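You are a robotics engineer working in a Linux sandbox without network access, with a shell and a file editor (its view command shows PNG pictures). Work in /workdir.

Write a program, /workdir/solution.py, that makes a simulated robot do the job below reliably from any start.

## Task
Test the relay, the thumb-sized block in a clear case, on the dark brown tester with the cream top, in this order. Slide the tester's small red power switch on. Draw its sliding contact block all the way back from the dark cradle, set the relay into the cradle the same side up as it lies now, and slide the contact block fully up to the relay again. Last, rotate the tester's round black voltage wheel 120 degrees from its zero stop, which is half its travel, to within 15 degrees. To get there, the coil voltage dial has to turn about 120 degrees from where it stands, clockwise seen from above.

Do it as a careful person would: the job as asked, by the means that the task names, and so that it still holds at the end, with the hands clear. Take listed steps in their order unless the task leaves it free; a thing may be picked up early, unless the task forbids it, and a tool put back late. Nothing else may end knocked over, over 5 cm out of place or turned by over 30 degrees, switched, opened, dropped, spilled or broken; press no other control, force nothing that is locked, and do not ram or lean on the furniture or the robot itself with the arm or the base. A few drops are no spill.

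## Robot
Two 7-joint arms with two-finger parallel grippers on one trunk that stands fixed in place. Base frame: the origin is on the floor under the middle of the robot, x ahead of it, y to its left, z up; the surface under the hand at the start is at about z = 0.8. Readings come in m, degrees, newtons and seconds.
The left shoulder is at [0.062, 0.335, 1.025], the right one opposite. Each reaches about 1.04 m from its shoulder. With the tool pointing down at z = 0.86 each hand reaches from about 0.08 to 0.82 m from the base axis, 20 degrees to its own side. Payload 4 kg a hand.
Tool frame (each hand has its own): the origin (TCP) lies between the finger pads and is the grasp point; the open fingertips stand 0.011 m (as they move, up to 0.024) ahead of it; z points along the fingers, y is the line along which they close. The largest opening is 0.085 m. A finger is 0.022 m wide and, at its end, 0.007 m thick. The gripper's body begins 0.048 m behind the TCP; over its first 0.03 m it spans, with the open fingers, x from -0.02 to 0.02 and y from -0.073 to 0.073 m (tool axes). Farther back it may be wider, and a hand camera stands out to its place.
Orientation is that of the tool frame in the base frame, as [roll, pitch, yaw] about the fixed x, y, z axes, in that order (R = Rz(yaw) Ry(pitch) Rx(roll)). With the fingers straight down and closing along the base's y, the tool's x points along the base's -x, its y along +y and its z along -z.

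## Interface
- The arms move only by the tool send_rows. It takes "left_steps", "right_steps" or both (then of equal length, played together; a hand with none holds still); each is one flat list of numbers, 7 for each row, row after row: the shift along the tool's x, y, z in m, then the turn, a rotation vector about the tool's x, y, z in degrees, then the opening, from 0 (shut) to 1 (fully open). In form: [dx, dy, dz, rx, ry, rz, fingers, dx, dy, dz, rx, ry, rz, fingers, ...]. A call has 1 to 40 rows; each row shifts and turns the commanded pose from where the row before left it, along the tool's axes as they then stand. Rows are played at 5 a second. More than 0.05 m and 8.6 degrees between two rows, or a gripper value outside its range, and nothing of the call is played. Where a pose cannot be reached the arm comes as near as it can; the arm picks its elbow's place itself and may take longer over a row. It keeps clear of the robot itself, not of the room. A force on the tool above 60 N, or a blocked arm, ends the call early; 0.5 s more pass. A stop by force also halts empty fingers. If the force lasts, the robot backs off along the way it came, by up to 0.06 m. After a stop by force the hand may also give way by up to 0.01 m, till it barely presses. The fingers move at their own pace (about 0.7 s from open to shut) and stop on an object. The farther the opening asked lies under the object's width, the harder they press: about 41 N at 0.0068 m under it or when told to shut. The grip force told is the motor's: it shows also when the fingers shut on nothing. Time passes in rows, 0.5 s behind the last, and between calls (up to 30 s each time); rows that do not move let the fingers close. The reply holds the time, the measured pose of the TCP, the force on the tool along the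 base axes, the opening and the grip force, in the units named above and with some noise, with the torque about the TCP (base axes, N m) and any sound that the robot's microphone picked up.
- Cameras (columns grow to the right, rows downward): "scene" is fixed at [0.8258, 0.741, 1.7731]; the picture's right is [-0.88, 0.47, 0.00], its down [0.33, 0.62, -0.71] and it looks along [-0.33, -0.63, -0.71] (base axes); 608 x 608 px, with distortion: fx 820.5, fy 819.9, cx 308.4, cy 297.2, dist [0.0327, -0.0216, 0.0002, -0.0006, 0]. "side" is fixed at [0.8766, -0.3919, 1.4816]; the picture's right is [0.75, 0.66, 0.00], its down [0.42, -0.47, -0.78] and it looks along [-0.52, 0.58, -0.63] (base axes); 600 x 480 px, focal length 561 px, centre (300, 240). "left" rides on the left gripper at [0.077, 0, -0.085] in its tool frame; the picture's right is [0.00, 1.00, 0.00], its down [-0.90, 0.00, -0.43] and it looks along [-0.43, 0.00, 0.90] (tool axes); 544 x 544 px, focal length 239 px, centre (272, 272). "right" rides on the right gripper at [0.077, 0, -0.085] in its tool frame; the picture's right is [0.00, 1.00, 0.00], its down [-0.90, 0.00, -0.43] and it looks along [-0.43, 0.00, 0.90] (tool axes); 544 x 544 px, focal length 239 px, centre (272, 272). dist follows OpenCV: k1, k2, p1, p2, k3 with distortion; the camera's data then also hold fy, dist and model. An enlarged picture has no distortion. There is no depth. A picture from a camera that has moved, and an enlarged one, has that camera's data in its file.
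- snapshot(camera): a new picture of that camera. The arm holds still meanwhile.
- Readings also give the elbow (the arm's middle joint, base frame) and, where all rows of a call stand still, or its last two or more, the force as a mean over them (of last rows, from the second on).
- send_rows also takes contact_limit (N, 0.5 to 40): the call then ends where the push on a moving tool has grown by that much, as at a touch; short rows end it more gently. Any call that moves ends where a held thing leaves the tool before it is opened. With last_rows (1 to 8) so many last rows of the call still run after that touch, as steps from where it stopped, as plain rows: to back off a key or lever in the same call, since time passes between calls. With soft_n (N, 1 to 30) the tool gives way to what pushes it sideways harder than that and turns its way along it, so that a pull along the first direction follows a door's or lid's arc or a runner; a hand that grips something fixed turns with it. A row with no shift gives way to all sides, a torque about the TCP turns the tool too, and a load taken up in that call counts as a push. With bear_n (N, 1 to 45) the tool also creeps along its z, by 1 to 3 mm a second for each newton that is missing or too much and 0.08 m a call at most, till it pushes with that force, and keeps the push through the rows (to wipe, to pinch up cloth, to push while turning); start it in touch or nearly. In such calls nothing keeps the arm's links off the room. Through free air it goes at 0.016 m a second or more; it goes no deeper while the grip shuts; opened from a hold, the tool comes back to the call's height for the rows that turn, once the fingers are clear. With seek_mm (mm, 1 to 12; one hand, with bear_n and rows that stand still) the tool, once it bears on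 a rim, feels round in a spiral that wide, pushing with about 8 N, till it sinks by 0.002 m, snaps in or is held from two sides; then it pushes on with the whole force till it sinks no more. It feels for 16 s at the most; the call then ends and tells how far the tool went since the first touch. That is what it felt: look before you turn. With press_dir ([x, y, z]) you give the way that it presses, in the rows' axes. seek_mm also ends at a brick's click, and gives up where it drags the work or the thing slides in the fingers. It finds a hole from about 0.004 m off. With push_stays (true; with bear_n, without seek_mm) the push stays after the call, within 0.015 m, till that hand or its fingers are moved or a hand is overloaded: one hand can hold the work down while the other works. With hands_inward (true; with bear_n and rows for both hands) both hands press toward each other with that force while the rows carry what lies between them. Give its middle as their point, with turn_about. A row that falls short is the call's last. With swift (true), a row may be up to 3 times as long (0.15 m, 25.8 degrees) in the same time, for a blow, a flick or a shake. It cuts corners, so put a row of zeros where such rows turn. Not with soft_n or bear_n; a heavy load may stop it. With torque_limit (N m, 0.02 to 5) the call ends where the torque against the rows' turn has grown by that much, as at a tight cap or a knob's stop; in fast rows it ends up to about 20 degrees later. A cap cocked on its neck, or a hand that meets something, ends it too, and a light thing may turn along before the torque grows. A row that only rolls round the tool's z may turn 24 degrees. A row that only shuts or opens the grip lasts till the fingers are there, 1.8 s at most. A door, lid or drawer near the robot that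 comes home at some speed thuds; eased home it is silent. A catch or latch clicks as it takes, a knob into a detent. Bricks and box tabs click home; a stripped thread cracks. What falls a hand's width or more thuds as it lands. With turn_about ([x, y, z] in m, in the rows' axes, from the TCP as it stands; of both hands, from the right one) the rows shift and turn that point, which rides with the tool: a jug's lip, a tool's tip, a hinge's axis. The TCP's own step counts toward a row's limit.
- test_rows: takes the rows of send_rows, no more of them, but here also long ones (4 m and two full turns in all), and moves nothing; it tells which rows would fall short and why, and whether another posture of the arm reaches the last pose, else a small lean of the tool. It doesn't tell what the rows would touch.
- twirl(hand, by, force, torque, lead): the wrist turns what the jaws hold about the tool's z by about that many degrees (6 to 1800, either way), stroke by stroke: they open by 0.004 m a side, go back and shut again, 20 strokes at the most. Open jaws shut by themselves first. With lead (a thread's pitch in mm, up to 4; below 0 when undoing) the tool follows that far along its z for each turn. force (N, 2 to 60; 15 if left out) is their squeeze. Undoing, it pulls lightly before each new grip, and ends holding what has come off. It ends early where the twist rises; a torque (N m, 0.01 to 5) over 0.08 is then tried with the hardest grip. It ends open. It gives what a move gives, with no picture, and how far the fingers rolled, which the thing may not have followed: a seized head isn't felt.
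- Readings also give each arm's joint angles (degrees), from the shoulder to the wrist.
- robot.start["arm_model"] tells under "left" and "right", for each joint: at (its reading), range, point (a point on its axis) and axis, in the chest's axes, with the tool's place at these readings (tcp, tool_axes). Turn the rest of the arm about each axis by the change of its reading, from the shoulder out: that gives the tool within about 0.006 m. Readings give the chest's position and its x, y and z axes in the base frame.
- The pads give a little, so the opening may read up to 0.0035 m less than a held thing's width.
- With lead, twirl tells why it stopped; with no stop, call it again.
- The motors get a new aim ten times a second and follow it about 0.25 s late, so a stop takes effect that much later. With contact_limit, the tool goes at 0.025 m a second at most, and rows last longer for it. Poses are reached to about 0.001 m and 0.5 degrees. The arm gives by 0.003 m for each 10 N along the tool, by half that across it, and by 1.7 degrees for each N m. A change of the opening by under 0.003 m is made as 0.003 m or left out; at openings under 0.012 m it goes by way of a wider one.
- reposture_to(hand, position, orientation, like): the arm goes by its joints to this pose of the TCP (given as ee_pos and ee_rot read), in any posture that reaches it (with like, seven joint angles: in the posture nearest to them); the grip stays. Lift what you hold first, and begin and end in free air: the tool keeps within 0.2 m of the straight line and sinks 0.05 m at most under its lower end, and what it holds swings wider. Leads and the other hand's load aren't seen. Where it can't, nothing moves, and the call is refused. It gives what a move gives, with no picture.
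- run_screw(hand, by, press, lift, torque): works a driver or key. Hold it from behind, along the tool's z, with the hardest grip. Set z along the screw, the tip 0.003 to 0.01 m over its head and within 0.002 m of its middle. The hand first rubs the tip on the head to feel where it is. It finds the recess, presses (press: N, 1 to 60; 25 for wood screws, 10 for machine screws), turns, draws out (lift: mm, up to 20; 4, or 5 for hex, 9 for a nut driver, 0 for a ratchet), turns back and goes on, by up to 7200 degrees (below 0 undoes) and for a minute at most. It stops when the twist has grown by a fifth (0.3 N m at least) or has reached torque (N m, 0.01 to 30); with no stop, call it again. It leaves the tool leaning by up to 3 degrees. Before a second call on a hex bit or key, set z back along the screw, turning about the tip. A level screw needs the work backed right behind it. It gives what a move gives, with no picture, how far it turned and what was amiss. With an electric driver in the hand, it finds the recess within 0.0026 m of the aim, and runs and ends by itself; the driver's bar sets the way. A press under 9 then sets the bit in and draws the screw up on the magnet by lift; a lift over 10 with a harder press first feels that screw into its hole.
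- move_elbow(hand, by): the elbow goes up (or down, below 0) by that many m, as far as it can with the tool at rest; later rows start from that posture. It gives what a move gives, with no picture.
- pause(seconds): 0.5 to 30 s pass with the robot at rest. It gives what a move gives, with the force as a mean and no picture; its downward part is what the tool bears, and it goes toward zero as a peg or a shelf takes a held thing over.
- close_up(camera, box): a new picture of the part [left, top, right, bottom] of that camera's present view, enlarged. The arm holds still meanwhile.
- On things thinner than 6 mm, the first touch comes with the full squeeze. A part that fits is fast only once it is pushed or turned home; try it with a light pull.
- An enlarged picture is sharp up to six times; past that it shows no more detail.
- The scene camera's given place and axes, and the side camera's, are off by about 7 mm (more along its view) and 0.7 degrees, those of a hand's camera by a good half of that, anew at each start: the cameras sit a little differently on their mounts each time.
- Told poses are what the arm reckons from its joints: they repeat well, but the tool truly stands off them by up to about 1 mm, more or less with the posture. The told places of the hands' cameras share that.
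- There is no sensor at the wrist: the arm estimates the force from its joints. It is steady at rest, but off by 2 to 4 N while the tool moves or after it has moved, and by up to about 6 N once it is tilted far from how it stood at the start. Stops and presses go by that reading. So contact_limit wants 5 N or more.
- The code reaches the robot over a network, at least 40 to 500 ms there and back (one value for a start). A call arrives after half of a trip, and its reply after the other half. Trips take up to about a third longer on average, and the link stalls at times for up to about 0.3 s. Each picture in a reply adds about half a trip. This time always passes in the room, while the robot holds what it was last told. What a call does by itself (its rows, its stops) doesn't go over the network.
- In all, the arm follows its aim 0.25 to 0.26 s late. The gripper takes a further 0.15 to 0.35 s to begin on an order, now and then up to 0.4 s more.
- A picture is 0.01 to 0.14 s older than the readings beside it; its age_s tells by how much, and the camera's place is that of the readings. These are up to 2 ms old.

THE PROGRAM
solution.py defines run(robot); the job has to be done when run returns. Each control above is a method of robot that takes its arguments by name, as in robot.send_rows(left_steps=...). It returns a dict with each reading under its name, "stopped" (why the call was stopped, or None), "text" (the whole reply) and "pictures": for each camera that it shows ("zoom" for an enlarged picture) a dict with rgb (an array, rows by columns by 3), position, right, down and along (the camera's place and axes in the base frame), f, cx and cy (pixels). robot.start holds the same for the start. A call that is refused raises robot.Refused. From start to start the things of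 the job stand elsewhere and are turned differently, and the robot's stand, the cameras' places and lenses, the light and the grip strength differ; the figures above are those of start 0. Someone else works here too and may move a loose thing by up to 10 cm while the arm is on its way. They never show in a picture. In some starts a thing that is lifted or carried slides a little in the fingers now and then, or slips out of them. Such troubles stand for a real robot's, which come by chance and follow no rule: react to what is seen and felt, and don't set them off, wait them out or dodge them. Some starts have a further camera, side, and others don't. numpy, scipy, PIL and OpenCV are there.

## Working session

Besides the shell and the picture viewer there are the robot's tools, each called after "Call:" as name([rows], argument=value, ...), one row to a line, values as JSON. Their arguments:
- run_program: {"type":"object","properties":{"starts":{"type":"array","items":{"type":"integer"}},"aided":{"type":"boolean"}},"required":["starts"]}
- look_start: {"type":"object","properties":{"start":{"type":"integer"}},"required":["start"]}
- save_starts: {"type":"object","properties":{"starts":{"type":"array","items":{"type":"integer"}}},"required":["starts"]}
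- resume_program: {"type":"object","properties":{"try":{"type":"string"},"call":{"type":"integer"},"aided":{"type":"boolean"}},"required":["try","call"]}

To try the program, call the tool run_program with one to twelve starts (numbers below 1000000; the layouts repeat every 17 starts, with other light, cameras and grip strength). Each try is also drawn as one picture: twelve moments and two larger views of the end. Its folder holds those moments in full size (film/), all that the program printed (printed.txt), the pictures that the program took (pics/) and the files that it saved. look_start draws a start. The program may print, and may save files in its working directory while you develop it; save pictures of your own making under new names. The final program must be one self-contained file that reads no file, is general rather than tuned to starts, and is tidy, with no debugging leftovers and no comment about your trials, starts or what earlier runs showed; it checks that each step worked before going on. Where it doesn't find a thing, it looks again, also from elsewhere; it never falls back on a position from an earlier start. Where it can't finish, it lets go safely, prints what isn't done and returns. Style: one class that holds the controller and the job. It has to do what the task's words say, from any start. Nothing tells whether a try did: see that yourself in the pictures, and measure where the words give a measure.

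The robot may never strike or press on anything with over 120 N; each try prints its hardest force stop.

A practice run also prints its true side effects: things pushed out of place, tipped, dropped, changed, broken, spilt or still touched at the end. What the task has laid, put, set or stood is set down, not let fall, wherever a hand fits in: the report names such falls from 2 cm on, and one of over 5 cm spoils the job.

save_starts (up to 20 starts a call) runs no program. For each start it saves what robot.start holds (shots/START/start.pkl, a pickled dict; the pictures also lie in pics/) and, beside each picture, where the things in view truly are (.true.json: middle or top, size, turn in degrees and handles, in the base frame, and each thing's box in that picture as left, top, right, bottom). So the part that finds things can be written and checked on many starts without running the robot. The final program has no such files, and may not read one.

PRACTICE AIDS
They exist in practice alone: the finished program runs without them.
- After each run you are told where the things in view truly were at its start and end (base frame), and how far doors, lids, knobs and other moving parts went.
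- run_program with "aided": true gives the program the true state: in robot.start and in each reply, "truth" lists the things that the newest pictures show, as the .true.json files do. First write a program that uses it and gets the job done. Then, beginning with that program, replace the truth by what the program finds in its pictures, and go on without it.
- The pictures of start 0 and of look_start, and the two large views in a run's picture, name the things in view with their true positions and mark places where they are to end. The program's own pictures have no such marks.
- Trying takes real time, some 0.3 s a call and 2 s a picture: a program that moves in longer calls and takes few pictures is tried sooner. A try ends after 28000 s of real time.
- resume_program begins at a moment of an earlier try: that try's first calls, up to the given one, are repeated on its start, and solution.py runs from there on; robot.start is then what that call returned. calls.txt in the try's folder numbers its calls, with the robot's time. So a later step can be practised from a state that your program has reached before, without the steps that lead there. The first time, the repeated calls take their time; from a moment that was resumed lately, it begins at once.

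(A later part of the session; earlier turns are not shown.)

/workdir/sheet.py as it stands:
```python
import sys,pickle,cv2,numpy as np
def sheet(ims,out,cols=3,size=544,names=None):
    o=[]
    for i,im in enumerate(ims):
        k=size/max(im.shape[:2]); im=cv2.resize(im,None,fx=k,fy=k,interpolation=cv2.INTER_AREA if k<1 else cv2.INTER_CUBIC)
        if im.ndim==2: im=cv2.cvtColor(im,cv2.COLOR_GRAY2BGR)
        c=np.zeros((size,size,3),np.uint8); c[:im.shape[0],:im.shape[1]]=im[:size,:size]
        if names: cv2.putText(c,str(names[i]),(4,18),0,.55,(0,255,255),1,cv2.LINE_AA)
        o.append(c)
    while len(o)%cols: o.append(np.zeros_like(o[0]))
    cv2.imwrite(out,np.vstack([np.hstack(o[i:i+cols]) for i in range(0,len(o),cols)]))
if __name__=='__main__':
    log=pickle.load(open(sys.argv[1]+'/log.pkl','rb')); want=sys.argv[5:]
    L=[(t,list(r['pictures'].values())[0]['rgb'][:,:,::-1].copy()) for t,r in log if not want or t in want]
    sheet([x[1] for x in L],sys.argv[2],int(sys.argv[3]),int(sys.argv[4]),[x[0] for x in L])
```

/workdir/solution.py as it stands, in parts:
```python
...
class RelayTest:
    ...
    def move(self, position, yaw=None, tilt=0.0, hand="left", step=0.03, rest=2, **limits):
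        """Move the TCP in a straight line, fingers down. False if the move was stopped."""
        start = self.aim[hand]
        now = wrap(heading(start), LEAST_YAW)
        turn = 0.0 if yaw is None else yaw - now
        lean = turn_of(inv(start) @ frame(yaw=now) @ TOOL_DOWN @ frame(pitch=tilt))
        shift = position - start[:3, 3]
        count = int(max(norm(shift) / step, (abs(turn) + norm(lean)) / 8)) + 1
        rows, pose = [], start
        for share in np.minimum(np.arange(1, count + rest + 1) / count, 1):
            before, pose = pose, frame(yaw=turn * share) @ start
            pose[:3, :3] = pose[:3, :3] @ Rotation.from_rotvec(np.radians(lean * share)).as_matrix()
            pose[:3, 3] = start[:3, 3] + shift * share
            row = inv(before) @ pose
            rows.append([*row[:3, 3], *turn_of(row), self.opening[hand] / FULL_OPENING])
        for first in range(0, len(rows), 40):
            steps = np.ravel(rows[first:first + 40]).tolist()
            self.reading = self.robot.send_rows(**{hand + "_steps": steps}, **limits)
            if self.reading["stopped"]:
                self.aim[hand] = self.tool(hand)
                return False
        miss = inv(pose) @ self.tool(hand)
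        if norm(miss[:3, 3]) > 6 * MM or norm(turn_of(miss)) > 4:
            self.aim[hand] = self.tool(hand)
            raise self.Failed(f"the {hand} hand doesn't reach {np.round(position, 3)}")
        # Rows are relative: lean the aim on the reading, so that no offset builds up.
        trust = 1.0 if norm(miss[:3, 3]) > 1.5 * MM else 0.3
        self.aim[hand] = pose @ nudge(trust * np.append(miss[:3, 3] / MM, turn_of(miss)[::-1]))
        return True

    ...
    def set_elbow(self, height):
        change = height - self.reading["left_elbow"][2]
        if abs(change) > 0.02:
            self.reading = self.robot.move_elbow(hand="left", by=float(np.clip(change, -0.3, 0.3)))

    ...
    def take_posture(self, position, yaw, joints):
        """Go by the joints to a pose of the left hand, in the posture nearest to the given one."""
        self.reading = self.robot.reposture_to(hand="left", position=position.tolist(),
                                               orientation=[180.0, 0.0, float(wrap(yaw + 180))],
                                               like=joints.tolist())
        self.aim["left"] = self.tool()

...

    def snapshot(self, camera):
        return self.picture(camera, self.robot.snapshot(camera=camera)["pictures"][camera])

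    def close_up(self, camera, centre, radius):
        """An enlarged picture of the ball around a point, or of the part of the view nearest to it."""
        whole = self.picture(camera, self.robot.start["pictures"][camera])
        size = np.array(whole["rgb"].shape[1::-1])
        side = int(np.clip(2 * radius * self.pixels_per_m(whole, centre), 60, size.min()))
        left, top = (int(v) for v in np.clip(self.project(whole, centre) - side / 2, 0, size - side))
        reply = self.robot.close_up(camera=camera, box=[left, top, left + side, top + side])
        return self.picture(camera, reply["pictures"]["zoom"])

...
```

Call:
run_program(starts=[2015,2016,2017,2018,2019,2020,2021,2022])

```text
start 2015: the program ran to its end; ended at 179 s after 106 calls; force stops 0; side effects: none; picture: runs/019_start2015/film.png
truly, at the start (base frame, m): relay tester power switch middle [0.514, 0.138, 0.845], slid to 0.0 (shut 0.0, open 0.012); contact block middle [0.567, 0.178, 0.855], slid to 0.0195 (shut 0.0, open 0.02); clear relay middle [0.266, -0.072, 0.81], turned 11.0 degrees; relay cradle top [0.538, 0.178, 0.841], turned -90.0 degrees; coil voltage dial middle [0.534, 0.082, 0.846], turned to 0.0 degrees (shut 0.0, open 240.0); test socket lid middle [0.563, -0.194, 0.853], turned to -0.0 degrees (shut 0.0, open 105.0); chip tester test key middle [0.518, -0.188, 0.84], slid to -0.0 (shut 0.0, open 0.002); chip tester power switch middle [0.517, -0.256, 0.845], slid to 0.0 (shut 0.0, open 0.012); spare memory chip middle [0.526, -0.068, 0.806], turned -82.0 degrees; spare memory chip middle [0.5, -0.068, 0.806], turned -98.0 degrees; chip tester middle [0.545, -0.23, 0.828], turned -90.0 degrees; spare memory chip middle [0.474, -0.068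, 0.806], turned -90.0 degrees; chip tray middle [0.5, -0.04, 0.805], turned -90.0 degrees; window EPROM middle [0.527, -0.018, 0.806], turned -94.0 degrees; window EPROM middle [0.5, -0.018, 0.806], turned -89.0 degrees; window EPROM middle [0.473, -0.018, 0.806], turned -94.0 degrees
truly, at the end (base frame, m): relay tester power switch middle [0.514, 0.126, 0.845], slid to 0.012 (shut 0.0, open 0.012); contact block middle [0.567, 0.178, 0.855], slid to 0.0194 (shut 0.0, open 0.02); clear relay middle [0.535, 0.178, 0.851], turned -90.0 degrees; relay cradle top [0.538, 0.178, 0.841], turned -90.0 degrees; coil voltage dial middle [0.534, 0.082, 0.846], turned to 120.9 degrees (shut 0.0, open 240.0); sprung relay contacts middle [0.558, 0.177, 0.852], slid to 0.0018 (shut 0.0, open 0.004); relay tester middle [0.544, 0.13, 0.822], turned -90.0 degrees; window EPROM middle [0.527, -0.018, 0.806], turned -94.0 degrees; window EPROM middle [0.5, -0.018, 0.806], turned -89.0 degrees; window EPROM middle [0.473, -0.018, 0.806], turned -94.0 degrees; chip tray middle [0.5, -0.04, 0.805], turned -90.0 degrees; spare memory chip middle [0.526, -0.068, 0.806], turned -82.0 degrees; spare memory chip middle [0.5, -0.068, 0.806], turned -98.0 degrees; UV eraser start key middle [0.757, -0.008, 0.874], slid to -0.0 (shut 0.0, open 0.002); spare memory chip middle [0.474, -0.068, 0.806], turned -90.0 degrees; red scrap tray middle [0.8, 0.195, 0.813], turned -90.0 degrees
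truly, parts that move: relay tester power switch slides from 0 (shut) to 12 (open) mm: 0 at the start, 0 to 12 on the way, 12 at the end; contact block slides from 0 (shut) to 20 (open) mm: 19.5 at the start, -0 to 19.5 on the way, 19.4 at the end; coil voltage dial turns from 0 (shut) to 240 (open) degrees: 0 at the start, 0 to 120.9 on the way, 120.9 at the end; test socket lid turns from 0 (shut) to 105 (open) degrees: -0 at the start, -0 to -0 on the way, -0 at the end; chip tester test key slides from 0 (shut) to 2 (open) mm: -0 at the start, -0 to -0 on the way, -0 at the end; chip tester power switch slides from 0 (shut) to 12 (open) mm: 0 at the start, 0 to 0 on the way, 0 at the end; UV eraser power switch slides from 0 (shut) to 12 (open) mm: 0 at the start, 0 to 0 on the way, 0 at the end; sprung relay contacts slides from 0 (shut) to 4 (open) mm: -0 at the start, -0 to 1.9 on the way, 1.8 at the end
The relay is in the tester, the power is on and the dial is set.

start 2016: the program ran to its end; ended at 169 s after 101 calls; force stops 0; side effects: none; picture: runs/019_start2016/film.png
truly, at the start (base frame, m): relay tester power switch middle [0.564, 0.138, 0.845], slid to 0.0 (shut 0.0, open 0.012); contact block middle [0.617, 0.178, 0.855], slid to 0.0195 (shut 0.0, open 0.02); clear relay middle [0.445, -0.103, 0.81], turned -51.0 degrees; relay cradle top [0.588, 0.178, 0.841], turned -90.0 degrees; coil voltage dial middle [0.584, 0.082, 0.846], turned to 0.0 degrees (shut 0.0, open 240.0); test socket lid middle [0.613, -0.194, 0.853], turned to -0.0 degrees (shut 0.0, open 105.0); chip tester test key middle [0.568, -0.188, 0.84], slid to -0.0 (shut 0.0, open 0.002); chip tester power switch middle [0.567, -0.256, 0.845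], slid to 0.0 (shut 0.0, open 0.012); spare memory chip middle [0.524, -0.068, 0.806], turned -90.0 degrees; spare memory chip middle [0.55, -0.068, 0.806], turned -98.0 degrees; spare memory chip middle [0.576, -0.068, 0.806], turned -82.0 degrees; chip tester middle [0.595, -0.23, 0.828], turned -90.0 degrees; chip tray middle [0.55, -0.04, 0.805], turned -90.0 degrees; window EPROM middle [0.523, -0.018, 0.806], turned -94.0 degrees; window EPROM middle [0.55, -0.018, 0.806], turned -89.0 degrees; window EPROM middle [0.577, -0.018, 0.806], turned -94.0 degrees
truly, at the end (base frame, m): relay tester power switch middle [0.564, 0.126, 0.845], slid to 0.012 (shut 0.0, open 0.012); contact block middle [0.617, 0.178, 0.855], slid to 0.0194 (shut 0.0, open 0.02); clear relay middle [0.585, 0.178, 0.851], turned -90.0 degrees; relay cradle top [0.588, 0.178, 0.841], turned -90.0 degrees; coil voltage dial middle [0.584, 0.082, 0.846], turned to 121.0 degrees (shut 0.0, open 240.0); sprung relay contacts middle [0.608, 0.177, 0.852], slid to 0.0018 (shut 0.0, open 0.004); relay tester middle [0.594, 0.13, 0.822], turned -90.0 degrees; window EPROM middle [0.577, -0.018, 0.806], turned -94.0 degrees; window EPROM middle [0.55, -0.018, 0.806], turned -89.0 degrees; window EPROM middle [0.523, -0.018, 0.806], turned -94.0 degrees; chip tray middle [0.55, -0.04, 0.805], turned -90.0 degrees; spare memory chip middle [0.576, -0.068, 0.806], turned -82.0 degrees; spare memory chip middle [0.55, -0.068, 0.806], turned -98.0 degrees; spare memory chip middle [0.524, -0.068, 0.806], turned -90.0 degrees; UV eraser start key middle [0.807, -0.008, 0.874], slid to -0.0 (shut 0.0, open 0.002); red scrap tray middle [0.85, 0.195, 0.813], turned -90.0 degrees
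truly, parts that move: relay tester power switch slides from 0 (shut) to 12 (open) mm: 0 at the start, 0 to 12 on the way, 12 at the end; contact block slides from 0 (shut) to 20 (open) mm: 19.5 at the start, -0 to 19.5 on the way, 19.4 at the end; coil voltage dial turns from 0 (shut) to 240 (open) degrees: 0 at the start, 0 to 121 on the way, 121 at the end; test socket lid turns from 0 (shut) to 105 (open) degrees: -0 at the start, -0 to -0 on the way, -0 at the end; chip tester test key slides from 0 (shut) to 2 (open) mm: -0 at the start, -0 to -0 on the way, -0 at the end; chip tester power switch slides from 0 (shut) to 12 (open) mm: 0 at the start, 0 to 0 on the way, 0 at the end; sprung relay contacts slides from 0 (shut) to 4 (open) mm: -0 at the start, -0 to 1.9 on the way, 1.8 at the end; UV eraser start key slides from 0 (shut) to 2 (open) mm: -0 at the start, -0 to -0 on the way, -0 at the end
The relay is in the tester, the power is on and the dial is set.

start 2017: the program ran to its end; ended at 174 s after 101 calls; force stops 0; side effects: none; picture: runs/019_start2017/film.png
truly, at the start (base frame, m): relay tester power switch middle [0.614, 0.088, 0.845], slid to 0.0 (shut 0.0, open 0.012); contact block middle [0.667, 0.128, 0.855], slid to 0.0195 (shut 0.0, open 0.02); clear relay middle [0.337, -0.137, 0.81], turned 110.0 degrees; relay cradle top [0.638, 0.128, 0.841], turned -90.0 degrees; coil voltage dial middle [0.634, 0.032, 0.846], turned to 0.0 degrees (shut 0.0, open 240.0); spare memory chip middle [0.574, -0.118, 0.806], turned -90.0 degrees; window EPROM middle [0.573, -0.068, 0.806], turned -94.0 degrees; spare memory chip middle [0.6, -0.118, 0.806], turned -98.0 degrees; window EPROM middle [0.6, -0.068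, 0.806], turned -89.0 degrees; chip tray middle [0.6, -0.09, 0.805], turned -90.0 degrees; chip tester test key middle [0.618, -0.238, 0.84], slid to -0.0 (shut 0.0, open 0.002); sprung relay contacts middle [0.656, 0.127, 0.852], slid to -0.0 (shut 0.0, open 0.004); spare memory chip middle [0.626, -0.118, 0.806], turned -82.0 degrees; window EPROM middle [0.627, -0.068, 0.806], turned -94.0 degrees; chip tester power switch middle [0.617, -0.306, 0.845], slid to 0.0 (shut 0.0, open 0.012); test socket lid middle [0.663, -0.244, 0.853], turned to -0.0 degrees (shut 0.0, open 105.0)
truly, at the end (base frame, m): relay tester power switch middle [0.614, 0.076, 0.845], slid to 0.012 (shut 0.0, open 0.012); contact block middle [0.667, 0.128, 0.855], slid to 0.0194 (shut 0.0, open 0.02); clear relay middle [0.635, 0.128, 0.851], turned -90.0 degrees; relay cradle top [0.638, 0.128, 0.841], turned -90.0 degrees; coil voltage dial middle [0.634, 0.032, 0.846], turned to 120.1 degrees (shut 0.0, open 240.0); sprung relay contacts middle [0.658, 0.127, 0.852], slid to 0.0018 (shut 0.0, open 0.004); relay tester middle [0.644, 0.08, 0.822], turned -90.0 degrees; window EPROM middle [0.627, -0.068, 0.806], turned -94.0 degrees; window EPROM middle [0.6, -0.068, 0.806], turned -89.0 degrees; window EPROM middle [0.573, -0.068, 0.806], turned -94.0 degrees; chip tray middle [0.6, -0.09, 0.805], turned -90.0 degrees; spare memory chip middle [0.626, -0.118, 0.806], turned -82.0 degrees; spare memory chip middle [0.6, -0.118, 0.806], turned -98.0 degrees; spare memory chip middle [0.574, -0.118, 0.806], turned -90.0 degrees; red scrap tray middle [0.9, 0.145, 0.813], turned -90.0 degrees; relay tester cord middle [0.924, 0.056, 0.816]
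truly, parts that move: relay tester power switch slides from 0 (shut) to 12 (open) mm: 0 at the start, 0 to 12 on the way, 12 at the end; contact block slides from 0 (shut) to 20 (open) mm: 19.5 at the start, -0 to 19.5 on the way, 19.4 at the end; coil voltage dial turns from 0 (shut) to 240 (open) degrees: 0 at the start, 0 to 120.1 on the way, 120.1 at the end; chip tester test key slides from 0 (shut) to 2 (open) mm: -0 at the start, -0 to -0 on the way, -0 at the end; sprung relay contacts slides from 0 (shut) to 4 (open) mm: -0 at the start, -0 to 1.9 on the way, 1.8 at the end; chip tester power switch slides from 0 (shut) to 12 (open) mm: 0 at the start, 0 to 0 on the way, 0 at the end; test socket lid turns from 0 (shut) to 105 (open) degrees: -0 at the start, -0 to -0 on the way, -0 at the end; eraser drawer slides from 0 (shut) to 100 (open) mm: 0 at the start, 0 to 0 on the way, 0 at the end
The relay is in the tester, the power is on and the dial is set.

start 2018: the program ran to its end; ended at 163 s after 102 calls; force stops 0; side effects: none; picture: runs/019_start2018/film.png
truly, at the start (base frame, m): relay tester power switch middle [0.564, 0.088, 0.845], slid to 0.0 (shut 0.0, open 0.012); contact block middle [0.617, 0.128, 0.855], slid to 0.0195 (shut 0.0, open 0.02); clear relay middle [0.326, 0.093, 0.81], turned 112.0 degrees; relay cradle top [0.588, 0.128, 0.841], turned -90.0 degrees; coil voltage dial middle [0.584, 0.032, 0.846], turned to 0.0 degrees (shut 0.0, open 240.0); window EPROM middle [0.523, -0.068, 0.806], turned -94.0 degrees; spare memory chip middle [0.524, -0.118, 0.806], turned -90.0 degrees; window EPROM middle [0.55, -0.068, 0.806], turned -89.0 degrees; spare memory chip middle [0.55, -0.118, 0.806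], turned -98.0 degrees; chip tray middle [0.55, -0.09, 0.805], turned -90.0 degrees; spare memory chip middle [0.576, -0.118, 0.806], turned -82.0 degrees; window EPROM middle [0.577, -0.068, 0.806], turned -94.0 degrees; chip tester test key middle [0.568, -0.238, 0.84], slid to -0.0 (shut 0.0, open 0.002); test socket lid middle [0.613, -0.244, 0.853], turned to -0.0 degrees (shut 0.0, open 105.0); chip tester power switch middle [0.567, -0.306, 0.845], slid to 0.0 (shut 0.0, open 0.012); relay tester middle [0.594, 0.08, 0.822], turned -90.0 degrees
truly, at the end (base frame, m): relay tester power switch middle [0.564, 0.076, 0.845], slid to 0.012 (shut 0.0, open 0.012); contact block middle [0.617, 0.128, 0.855], slid to 0.0194 (shut 0.0, open 0.02); clear relay middle [0.585, 0.128, 0.851], turned -90.0 degrees; relay cradle top [0.588, 0.128, 0.841], turned -90.0 degrees; coil voltage dial middle [0.584, 0.032, 0.846], turned to 119.6 degrees (shut 0.0, open 240.0); sprung relay contacts middle [0.608, 0.127, 0.852], slid to 0.0018 (shut 0.0, open 0.004); relay tester middle [0.594, 0.08, 0.822], turned -90.0 degrees; window EPROM middle [0.577, -0.068, 0.806], turned -94.0 degrees; window EPROM middle [0.55, -0.068, 0.806], turned -89.0 degrees; window EPROM middle [0.523, -0.068, 0.806], turned -94.0 degrees; chip tray middle [0.55, -0.09, 0.805], turned -90.0 degrees; spare memory chip middle [0.576, -0.118, 0.806], turned -82.0 degrees; spare memory chip middle [0.55, -0.118, 0.806], turned -98.0 degrees; spare memory chip middle [0.524, -0.118, 0.806], turned -90.0 degrees; red scrap tray middle [0.85, 0.145, 0.813], turned -90.0 degrees; relay tester cord middle [0.874, 0.056, 0.816]
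truly, parts that move: relay tester power switch slides from 0 (shut) to 12 (open) mm: 0 at the start, 0 to 12 on the way, 12 at the end; contact block slides from 0 (shut) to 20 (open) mm: 19.5 at the start, -0 to 19.5 on the way, 19.4 at the end; coil voltage dial turns from 0 (shut) to 240 (open) degrees: 0 at the start, 0 to 119.6 on the way, 119.6 at the end; chip tester test key slides from 0 (shut) to 2 (open) mm: -0 at the start, -0 to -0 on the way, -0 at the end; test socket lid turns from 0 (shut) to 105 (open) degrees: -0 at the start, -0 to -0 on the way, -0 at the end; chip tester power switch slides from 0 (shut) to 12 (open) mm: 0 at the start, 0 to 0 on the way, 0 at the end; sprung relay contacts slides from 0 (shut) to 4 (open) mm: -0 at the start, -0 to 1.9 on the way, 1.8 at the end; UV eraser start key slides from 0 (shut) to 2 (open) mm: -0 at the start, -0 to -0 on the way, -0 at the end
The relay is in the tester, the power is on and the dial is set.

start 2019: the program ran to its end; ended at 177 s after 120 calls; force stops 0; side effects: none; picture: runs/019_start2019/film.png
truly, at the start (base frame, m): relay tester power switch middle [0.564, 0.088, 0.845], slid to 0.0 (shut 0.0, open 0.012); contact block middle [0.617, 0.128, 0.855], slid to 0.0195 (shut 0.0, open 0.02); clear relay middle [0.33, -0.135, 0.81], turned 154.0 degrees; relay cradle top [0.588, 0.128, 0.841], turned -90.0 degrees; coil voltage dial middle [0.584, 0.032, 0.846], turned to 0.0 degrees (shut 0.0, open 240.0); chip tester test key middle [0.568, -0.238, 0.84], slid to -0.0 (shut 0.0, open 0.002); test socket lid middle [0.613, -0.244, 0.853], turned to -0.0 degrees (shut 0.0, open 105.0); spare memory chip middle [0.524, -0.118, 0.806], turned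 -90.0 degrees; spare memory chip middle [0.55, -0.118, 0.806], turned -98.0 degrees; spare memory chip middle [0.576, -0.118, 0.806], turned -82.0 degrees; chip tester power switch middle [0.567, -0.306, 0.845], slid to 0.0 (shut 0.0, open 0.012); chip tray middle [0.55, -0.09, 0.805], turned -90.0 degrees; window EPROM middle [0.523, -0.068, 0.806], turned -94.0 degrees; window EPROM middle [0.55, -0.068, 0.806], turned -89.0 degrees; window EPROM middle [0.577, -0.068, 0.806], turned -94.0 degrees; chip tester middle [0.595, -0.28, 0.828], turned -90.0 degrees
truly, at the end (base frame, m): relay tester power switch middle [0.564, 0.076, 0.845], slid to 0.012 (shut 0.0, open 0.012); contact block middle [0.617, 0.128, 0.855], slid to 0.0194 (shut 0.0, open 0.02); clear relay middle [0.585, 0.128, 0.851], turned -90.0 degrees; relay cradle top [0.588, 0.128, 0.841], turned -90.0 degrees; coil voltage dial middle [0.584, 0.032, 0.846], turned to 120.8 degrees (shut 0.0, open 240.0); sprung relay contacts middle [0.607, 0.127, 0.852], slid to 0.0018 (shut 0.0, open 0.004); relay tester middle [0.594, 0.08, 0.822], turned -90.0 degrees; window EPROM middle [0.577, -0.068, 0.806], turned -94.0 degrees; window EPROM middle [0.55, -0.068, 0.806], turned -89.0 degrees; window EPROM middle [0.523, -0.068, 0.806], turned -94.0 degrees; chip tray middle [0.55, -0.09, 0.805], turned -90.0 degrees; spare memory chip middle [0.576, -0.118, 0.806], turned -82.0 degrees; spare memory chip middle [0.55, -0.118, 0.806], turned -98.0 degrees; spare memory chip middle [0.524, -0.118, 0.806], turned -90.0 degrees; red scrap tray middle [0.85, 0.145, 0.813], turned -90.0 degrees; relay tester cord middle [0.874, 0.056, 0.816]
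truly, parts that move: relay tester power switch slides from 0 (shut) to 12 (open) mm: 0 at the start, 0 to 12 on the way, 12 at the end; contact block slides from 0 (shut) to 20 (open) mm: 19.5 at the start, -0 to 19.5 on the way, 19.4 at the end; coil voltage dial turns from 0 (shut) to 240 (open) degrees: 0 at the start, 0 to 121.1 on the way, 120.8 at the end; chip tester test key slides from 0 (shut) to 2 (open) mm: -0 at the start, -0 to -0 on the way, -0 at the end; test socket lid turns from 0 (shut) to 105 (open) degrees: -0 at the start, -0 to -0 on the way, -0 at the end; chip tester power switch slides from 0 (shut) to 12 (open) mm: 0 at the start, 0 to 0 on the way, 0 at the end; sprung relay contacts slides from 0 (shut) to 4 (open) mm: -0 at the start, -0 to 1.9 on the way, 1.8 at the end; UV eraser start key slides from 0 (shut) to 2 (open) mm: -0 at the start, -0 to -0 on the way, -0 at the end
The relay is in the tester, the power is on and the dial is set.

start 2020: the program ran to its end; ended at 158 s after 99 calls; force stops 0; side effects: none; picture: runs/019_start2020/film.png
truly, at the start (base frame, m): relay tester power switch middle [0.564, 0.088, 0.845], slid to 0.0 (shut 0.0, open 0.012); contact block middle [0.617, 0.128, 0.855], slid to 0.0195 (shut 0.0, open 0.02); clear relay middle [0.266, -0.009, 0.81], turned -54.0 degrees; relay cradle top [0.588, 0.128, 0.841], turned -90.0 degrees; coil voltage dial middle [0.584, 0.032, 0.846], turned to 0.0 degrees (shut 0.0, open 240.0); chip tester test key middle [0.568, -0.238, 0.84], slid to -0.0 (shut 0.0, open 0.002); test socket lid middle [0.613, -0.244, 0.853], turned to -0.0 degrees (shut 0.0, open 105.0); chip tester power switch middle [0.567, -0.306, 0.845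], slid to 0.0 (shut 0.0, open 0.012); chip tester middle [0.595, -0.28, 0.828], turned -90.0 degrees; spare memory chip middle [0.524, -0.118, 0.806], turned -90.0 degrees; spare memory chip middle [0.55, -0.118, 0.806], turned -98.0 degrees; spare memory chip middle [0.576, -0.118, 0.806], turned -82.0 degrees; chip tray middle [0.55, -0.09, 0.805], turned -90.0 degrees; window EPROM middle [0.523, -0.068, 0.806], turned -94.0 degrees; window EPROM middle [0.55, -0.068, 0.806], turned -89.0 degrees; window EPROM middle [0.577, -0.068, 0.806], turned -94.0 degrees
truly, at the end (base frame, m): relay tester power switch middle [0.564, 0.076, 0.845], slid to 0.012 (shut 0.0, open 0.012); contact block middle [0.617, 0.128, 0.855], slid to 0.0194 (shut 0.0, open 0.02); clear relay middle [0.585, 0.127, 0.851], turned -90.0 degrees; relay cradle top [0.588, 0.128, 0.841], turned -90.0 degrees; coil voltage dial middle [0.584, 0.032, 0.846], turned to 119.8 degrees (shut 0.0, open 240.0); sprung relay contacts middle [0.608, 0.127, 0.852], slid to 0.0018 (shut 0.0, open 0.004); relay tester middle [0.594, 0.08, 0.822], turned -90.0 degrees; window EPROM middle [0.577, -0.068, 0.806], turned -94.0 degrees; window EPROM middle [0.55, -0.068, 0.806], turned -89.0 degrees; window EPROM middle [0.523, -0.068, 0.806], turned -94.0 degrees; chip tray middle [0.55, -0.09, 0.805], turned -90.0 degrees; spare memory chip middle [0.576, -0.118, 0.806], turned -82.0 degrees; spare memory chip middle [0.55, -0.118, 0.806], turned -98.0 degrees; spare memory chip middle [0.524, -0.118, 0.806], turned -90.0 degrees; UV eraser start key middle [0.807, -0.058, 0.874], slid to -0.0 (shut 0.0, open 0.002); red scrap tray middle [0.85, 0.145, 0.813], turned -90.0 degrees
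truly, parts that move: relay tester power switch slides from 0 (shut) to 12 (open) mm: 0 at the start, 0 to 12 on the way, 12 at the end; contact block slides from 0 (shut) to 20 (open) mm: 19.5 at the start, -0 to 19.5 on the way, 19.4 at the end; coil voltage dial turns from 0 (shut) to 240 (open) degrees: 0 at the start, 0 to 119.8 on the way, 119.8 at the end; chip tester test key slides from 0 (shut) to 2 (open) mm: -0 at the start, -0 to -0 on the way, -0 at the end; test socket lid turns from 0 (shut) to 105 (open) degrees: -0 at the start, -0 to -0 on the way, -0 at the end; chip tester power switch slides from 0 (shut) to 12 (open) mm: 0 at the start, 0 to 0 on the way, 0 at the end; sprung relay contacts slides from 0 (shut) to 4 (open) mm: -0 at the start, -0 to 1.9 on the way, 1.8 at the end; UV eraser start key slides from 0 (shut) to 2 (open) mm: -0 at the start, -0 to -0 on the way, -0 at the end
The relay is in the tester, the power is on and the dial is set.

start 2021: the program ran to its end; ended at 166 s after 92 calls; force stops 0; side effects: none; picture: runs/019_start2021/film.png
truly, at the start (base frame, m): relay tester power switch middle [0.564, 0.088, 0.845], slid to 0.0 (shut 0.0, open 0.012); contact block middle [0.617, 0.128, 0.855], slid to 0.0195 (shut 0.0, open 0.02); clear relay middle [0.402, 0.033, 0.81], turned -126.0 degrees; relay cradle top [0.588, 0.128, 0.841], turned -90.0 degrees; coil voltage dial middle [0.584, 0.032, 0.846], turned to 0.0 degrees (shut 0.0, open 240.0); window EPROM middle [0.523, -0.068, 0.806], turned -94.0 degrees; spare memory chip middle [0.524, -0.118, 0.806], turned -90.0 degrees; window EPROM middle [0.55, -0.068, 0.806], turned -89.0 degrees; spare memory chip middle [0.55, -0.118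, 0.806], turned -98.0 degrees; chip tray middle [0.55, -0.09, 0.805], turned -90.0 degrees; window EPROM middle [0.577, -0.068, 0.806], turned -94.0 degrees; spare memory chip middle [0.576, -0.118, 0.806], turned -82.0 degrees; chip tester test key middle [0.568, -0.238, 0.84], slid to -0.0 (shut 0.0, open 0.002); test socket lid middle [0.613, -0.244, 0.853], turned to -0.0 degrees (shut 0.0, open 105.0); chip tester power switch middle [0.567, -0.306, 0.845], slid to 0.0 (shut 0.0, open 0.012); relay tester middle [0.594, 0.08, 0.822], turned -90.0 degrees
truly, at the end (base frame, m): relay tester power switch middle [0.564, 0.076, 0.845], slid to 0.012 (shut 0.0, open 0.012); contact block middle [0.617, 0.128, 0.855], slid to 0.0194 (shut 0.0, open 0.02); clear relay middle [0.585, 0.127, 0.851], turned -90.0 degrees; relay cradle top [0.588, 0.128, 0.841], turned -90.0 degrees; coil voltage dial middle [0.584, 0.032, 0.846], turned to 119.8 degrees (shut 0.0, open 240.0); sprung relay contacts middle [0.608, 0.127, 0.852], slid to 0.0018 (shut 0.0, open 0.004); relay tester middle [0.594, 0.08, 0.822], turned -90.0 degrees; window EPROM middle [0.577, -0.068, 0.806], turned -94.0 degrees; window EPROM middle [0.55, -0.068, 0.806], turned -89.0 degrees; window EPROM middle [0.523, -0.068, 0.806], turned -94.0 degrees; chip tray middle [0.55, -0.09, 0.805], turned -90.0 degrees; spare memory chip middle [0.576, -0.118, 0.806], turned -82.0 degrees; spare memory chip middle [0.55, -0.118, 0.806], turned -98.0 degrees; UV eraser start key middle [0.807, -0.058, 0.874], slid to -0.0 (shut 0.0, open 0.002); spare memory chip middle [0.524, -0.118, 0.806], turned -90.0 degrees; red scrap tray middle [0.85, 0.145, 0.813], turned -90.0 degrees
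truly, parts that move: relay tester power switch slides from 0 (shut) to 12 (open) mm: 0 at the start, 0 to 12 on the way, 12 at the end; contact block slides from 0 (shut) to 20 (open) mm: 19.5 at the start, -0 to 19.5 on the way, 19.4 at the end; coil voltage dial turns from 0 (shut) to 240 (open) degrees: 0 at the start, 0 to 119.8 on the way, 119.8 at the end; chip tester test key slides from 0 (shut) to 2 (open) mm: -0 at the start, -0 to -0 on the way, -0 at the end; test socket lid turns from 0 (shut) to 105 (open) degrees: -0 at the start, -0 to -0 on the way, -0 at the end; chip tester power switch slides from 0 (shut) to 12 (open) mm: 0 at the start, 0 to 0 on the way, 0 at the end; sprung relay contacts slides from 0 (shut) to 4 (open) mm: -0 at the start, -0 to 1.9 on the way, 1.8 at the end; UV eraser start key slides from 0 (shut) to 2 (open) mm: -0 at the start, -0 to -0 on the way, -0 at the end
The relay is in the tester, the power is on and the dial is set.

start 2022: the program ran to its end; ended at 155 s after 109 calls; force stops 0; side effects: none; picture: runs/019_start2022/film.png
truly, at the start (base frame, m): relay tester power switch middle [0.564, 0.088, 0.845], slid to 0.0 (shut 0.0, open 0.012); contact block middle [0.617, 0.128, 0.855], slid to 0.0195 (shut 0.0, open 0.02); clear relay middle [0.282, 0.037, 0.81], turned -61.0 degrees; relay cradle top [0.588, 0.128, 0.841], turned -90.0 degrees; coil voltage dial middle [0.584, 0.032, 0.846], turned to 0.0 degrees (shut 0.0, open 240.0); test socket lid middle [0.613, -0.244, 0.853], turned to -0.0 degrees (shut 0.0, open 105.0); chip tester test key middle [0.568, -0.238, 0.84], slid to -0.0 (shut 0.0, open 0.002); chip tester power switch middle [0.567, -0.306, 0.845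], slid to 0.0 (shut 0.0, open 0.012); spare memory chip middle [0.576, -0.118, 0.806], turned -82.0 degrees; spare memory chip middle [0.55, -0.118, 0.806], turned -98.0 degrees; chip tester middle [0.595, -0.28, 0.828], turned -90.0 degrees; spare memory chip middle [0.524, -0.118, 0.806], turned -90.0 degrees; UV eraser power switch middle [0.806, -0.106, 0.879], slid to 0.0 (shut 0.0, open 0.012); window EPROM middle [0.577, -0.068, 0.806], turned -94.0 degrees; chip tray middle [0.55, -0.09, 0.805], turned -90.0 degrees; window EPROM middle [0.55, -0.068, 0.806], turned -89.0 degrees
truly, at the end (base frame, m): relay tester power switch middle [0.564, 0.076, 0.845], slid to 0.012 (shut 0.0, open 0.012); contact block middle [0.617, 0.128, 0.855], slid to 0.0194 (shut 0.0, open 0.02); clear relay middle [0.585, 0.128, 0.851], turned -90.0 degrees; relay cradle top [0.588, 0.128, 0.841], turned -90.0 degrees; coil voltage dial middle [0.584, 0.032, 0.846], turned to 119.1 degrees (shut 0.0, open 240.0); sprung relay contacts middle [0.608, 0.127, 0.852], slid to 0.0018 (shut 0.0, open 0.004); relay tester middle [0.594, 0.08, 0.822], turned -90.0 degrees; window EPROM middle [0.577, -0.068, 0.806], turned -94.0 degrees; window EPROM middle [0.55, -0.068, 0.806], turned -89.0 degrees; window EPROM middle [0.523, -0.068, 0.806], turned -94.0 degrees; chip tray middle [0.55, -0.09, 0.805], turned -90.0 degrees; spare memory chip middle [0.576, -0.118, 0.806], turned -82.0 degrees; spare memory chip middle [0.55, -0.118, 0.806], turned -98.0 degrees; UV eraser start key middle [0.807, -0.058, 0.874], slid to -0.0 (shut 0.0, open 0.002); spare memory chip middle [0.524, -0.118, 0.806], turned -90.0 degrees; red scrap tray middle [0.85, 0.145, 0.813], turned -90.0 degrees
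truly, parts that move: relay tester power switch slides from 0 (shut) to 12 (open) mm: 0 at the start, 0 to 12 on the way, 12 at the end; contact block slides from 0 (shut) to 20 (open) mm: 19.5 at the start, -0 to 19.5 on the way, 19.4 at the end; coil voltage dial turns from 0 (shut) to 240 (open) degrees: 0 at the start, 0 to 119.1 on the way, 119.1 at the end; test socket lid turns from 0 (shut) to 105 (open) degrees: -0 at the start, -0 to -0 on the way, -0 at the end; chip tester test key slides from 0 (shut) to 2 (open) mm: -0 at the start, -0 to -0 on the way, -0 at the end; chip tester power switch slides from 0 (shut) to 12 (open) mm: 0 at the start, 0 to 0 on the way, 0 at the end; UV eraser power switch slides from 0 (shut) to 12 (open) mm: 0 at the start, 0 to 0 on the way, 0 at the end; UV eraser start key slides from 0 (shut) to 2 (open) mm: -0 at the start, -0 to -0 on the way, -0 at the end
The relay is in the tester, the power is on and the dial is set.
```

```bash
cd /workdir && cmp solution.py old/final_v1.py && echo same; ls runs/019_start2019; for r in runs/018_* runs/019_*; do echo "$r pics: $(ls $r/pics/*.png | wc -l) tail: $(awk '{print $4}' $r/calls.txt | sed -n '/snapshot/,$p' | tr '\n' ' ' | sed -e 's/send_rows/r/g;s/close_up/C/g;s/snapshot/S/g;s/move_elbow/E/g;s/reposture_to/P/g;s/ //g')"; done
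```

```text
same
calls.txt
film
film.png
pics
printed.txt
solution.py
runs/018_start2006 pics: 31 tail: SCrrrrCrCrCrCrCrrrrrrrCrrrrrrrCErCCSCCCSCrrErrrErrCrCrrrrrrrrrrErCrCrCrrrrErCrCrrrrrrrCrrrrrrrrCErCrEr
runs/018_start2007 pics: 30 tail: SCrrrrCrCrCrCrCrrrrrrrCrrrrrrrCErCCSCCCSCrrrCrrrrrrErCrCrCrrrrErCrCrrrrrrrCrrrrrrrrCErCrEr
runs/018_start2008 pics: 30 tail: SCrrrrCrCrCrCrCrrrrrrrCrrrrrrrCErCCSCCCSCrrErrrrrCrrrrrrrrrrErCrCrCrrrrErCrCrrrrrrrCrrrrrrrrCErCrEr
runs/018_start2009 pics: 27 tail: SCrrrrCrCrCrCrCrrrrrrrCrrrrrrrCErCCSCrPrrErrrCrCrrrrrrrrrErCrCrCrrrrErCrCrrrrrrrCrrrrrrrrCErCrEr
runs/018_start2010 pics: 33 tail: SCCCSCrrrrCrCrCrCrCrrrrrrrCrrrrrrrCErCCSCrrrCrCrrrrrrErrrrCrCrrrrrrrCrCrCrrrrErCrCrrrrrrrCrrrrrrrrCErCrEr
runs/018_start2011 pics: 30 tail: SCrrrrCrCrCrCrCrrrrrrrCrrrrrrrCErCCSCCCSCrPrErrrCrrrrrrrrErCrCrCrrrrErCrCrrrrrrrCrrrrrrrrCErCrEr
runs/018_start2012 pics: 31 tail: SCrrrrCrCrCrCrCrrrrrrrCrrrrrrrCErCCSCCCSCrrErrrErCrCrrrrrrrrrErCrCrCrrrrErCrCrrrrrrrCrrrrrrrrCErCrEr
runs/018_start2013 pics: 27 tail: SCrrrPrCrCrCrCrCrrrrrrrCrrrrrrrCErCCSCrPrErCrCrrrrrrErCrCrCrrrrErCrCrrrrrrrCrrrrrrrrCErCrEr
runs/018_start2014 pics: 31 tail: SCrrrrCrCrCrCrCrrrrrrrCrrrrrrrCErCCSCCCSCCrPrrrErrrCrrrrrrrrrrErCrCrCrrrrErCrCrrrrrrrCrrrrrrrrCErCrEr
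runs/019_start2015 pics: 28 tail: SCrrrrCrCrCrCrCrrrrrrrCrrrrrrrCErCCSCrrErrErrrCrrrrCrrrrCrrrrrrrrrrErCrCrCrrrrErCrCrrrrrrrCrrrrrrrrCErCrEr
runs/019_start2016 pics: 31 tail: SCCCSCrrrrCrCrCrCrCrrrrrrrCrrrrrrrCErCCSCrrErrrrrCrCrrrrrrrrrrErCrCrCrrrrErCrCrrrrrrrCrrrrrrrrCErCrEr
runs/019_start2017 pics: 30 tail: SCrrrrCrCrCrCrCrrrrrrrCrrrrrrrCErCCSCCCSCrrrErrrrrCrrrrrrrrrrrErCrCrCrrrrErCrCrrrrrrrCrrrrrrrrCErCrEr
runs/019_start2018 pics: 29 tail: SCrrrrCrCrCrCrCrrrrrrrCrrrrrrrCErCCSCrPrrCrCrrrrrrErrrrCrCrrrrrrrCrCrCrrrrErCrCrrrrrrrCrrrrrrrrCErCrEr
runs/019_start2019 pics: 40 tail: SCrrrrCrCrCrCrCrrrrrrrCrrrrrrrCErCCSCCCSCCCSCCCSCrrErrrrrCrrrrrrrrrrErrrrCrCrrrrrrrCrCrCrrrrErCrCrrrrrrrCrrrrrrrrCErCrEr
runs/019_start2020 pics: 27 tail: SCrrrrCrCrCrCrCrrrrrrrCrrrrrrrCErCCSCrPrrErrErrCErCrrrrrrrrrErCrCrCrrrrErCrCrrrrrrrCrrrrrrrrCErCrEr
runs/019_start2021 pics: 27 tail: SCrrrrCrCrCrCrCrrrrrrrCrrrrrrrCErCCSCrPrErrCrCrrrrrrrErCrCrCrrrrErCrCrrrrrrrCrrrrrrrrCErCrEr
runs/019_start2022 pics: 45 tail: SCrrrrCrCrCrCrCrrrrrrrCrrrrrrrCErCCSCCCSCCCSCCCSCCCErCCSCrPrrCrCrrrrrrErCrCrCrrrrErCrCrrrrrrrCrrrrrrrrCErCrEr
```

View /workdir/runs/019_start2019/film.png

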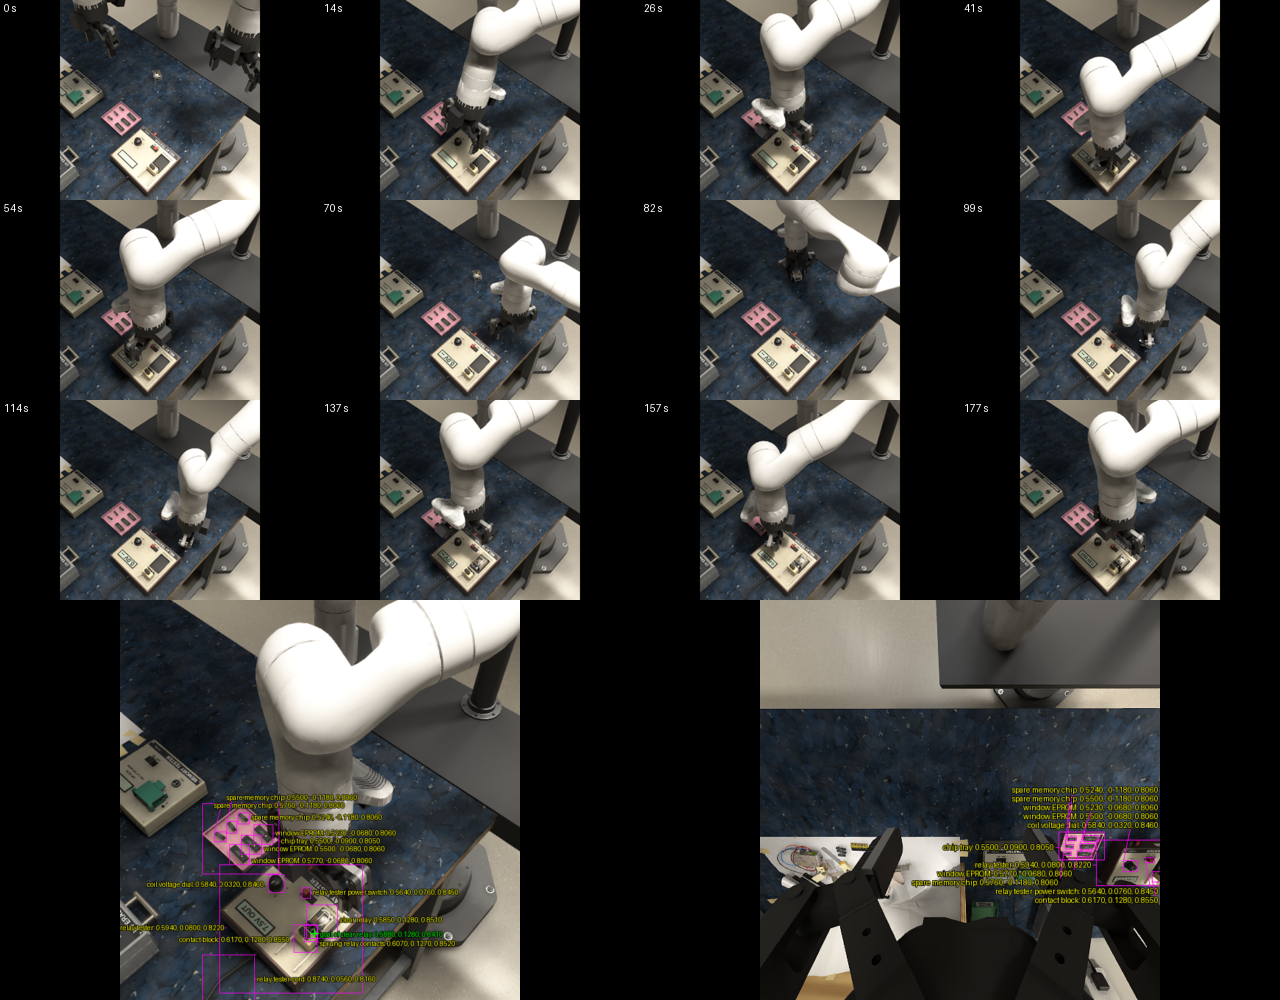

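```bash
cd /workdir && python3 - <<'E'
import glob,cv2,os,json
from sheet import sheet
ims=[];labs=[]
for r,n in (('018_start2010',15),('019_start2018',15),('019_start2019',14),('019_start2015',13)):
    P=sorted(p for p in glob.glob(f'runs/{r}/pics/*.png') if not os.path.basename(p).startswith('000'))
    for p in P[-n+2:][:6] if n>13 else P[-n:][:6]:
        ims.append(cv2.imread(p)); labs.append(r[-4:]+' '+os.path.basename(p)[:-4])
sheet(ims,'v/s.png',6,200,labs)
E
sed -n 38,62p runs/019_start2015/calls.txt | tr '\n' ';'; echo; sed -n 48,72p runs/018_start2010/calls.txt | tr '\n' ';'
```

```text
38 62.9 s send_rows;39 64.4 s send_rows;40 68.3 s move_elbow;41 69.8 s send_rows;42 71.2 s send_rows;43 72.3 s move_elbow;44 73.7 s send_rows;45 75.2 s send_rows;46 76.6 s send_rows;47 76.9 s close_up;48 79.9 s send_rows;49 81.6 s send_rows;50 83.2 s send_rows;51 84.9 s send_rows;52 85.1 s close_up;53 88.1 s send_rows;54 89.8 s send_rows;55 91.4 s send_rows;56 93.1 s send_rows;57 93.3 s close_up;58 96.3 s send_rows;59 98.8 s send_rows;60 100.6 s send_rows;61 101.9 s send_rows;62 103.2 s send_rows;
48 85.8 s send_rows;49 88.5 s send_rows;50 90.7 s send_rows;51 92.2 s send_rows;52 93.6 s send_rows;53 96.0 s send_rows;54 97.3 s move_elbow;55 100.3 s send_rows;56 102.2 s send_rows;57 103.8 s send_rows;58 105.3 s send_rows;59 105.6 s close_up;60 109.1 s send_rows;61 109.4 s close_up;62 112.6 s send_rows;63 115.3 s send_rows;64 117.5 s send_rows;65 119.0 s send_rows;66 120.4 s send_rows;67 121.8 s send_rows;68 124.7 s send_rows;69 125.0 s close_up;70 126.8 s send_rows;71 127.1 s close_up;72 129.9 s send_rows;
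```

View /workdir/v/s.png

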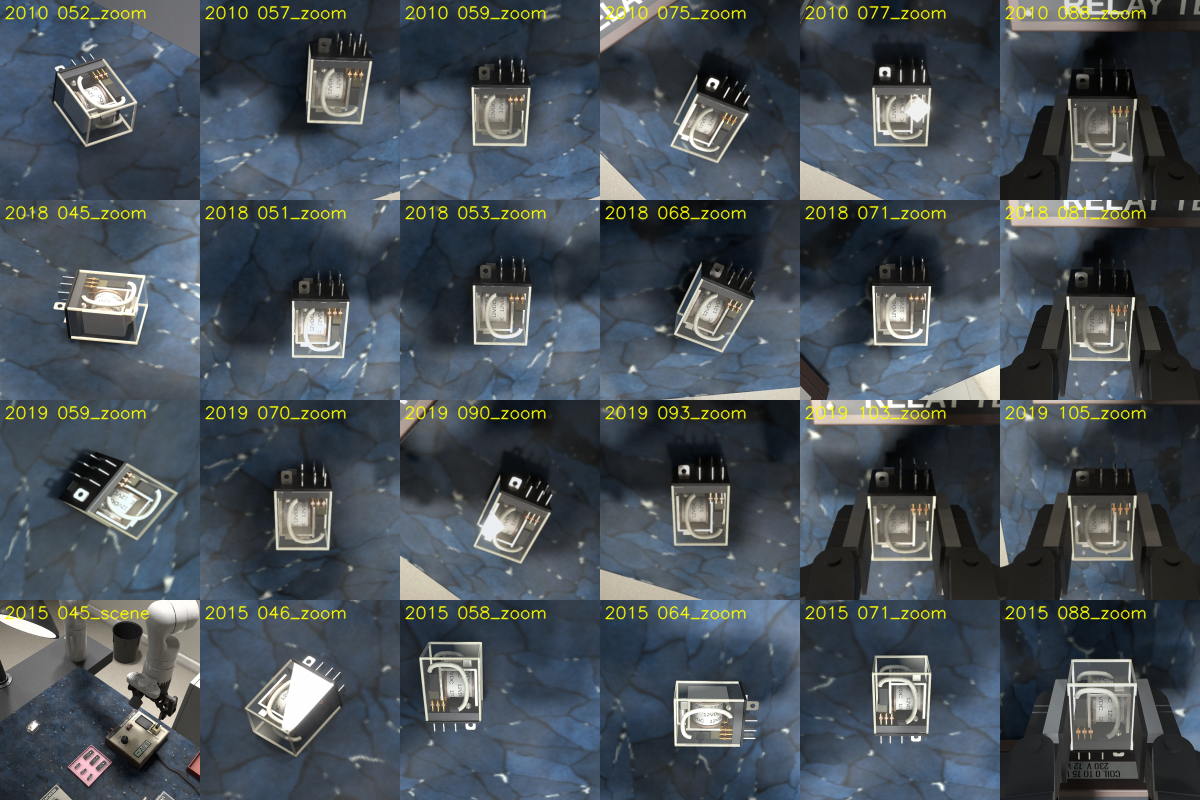

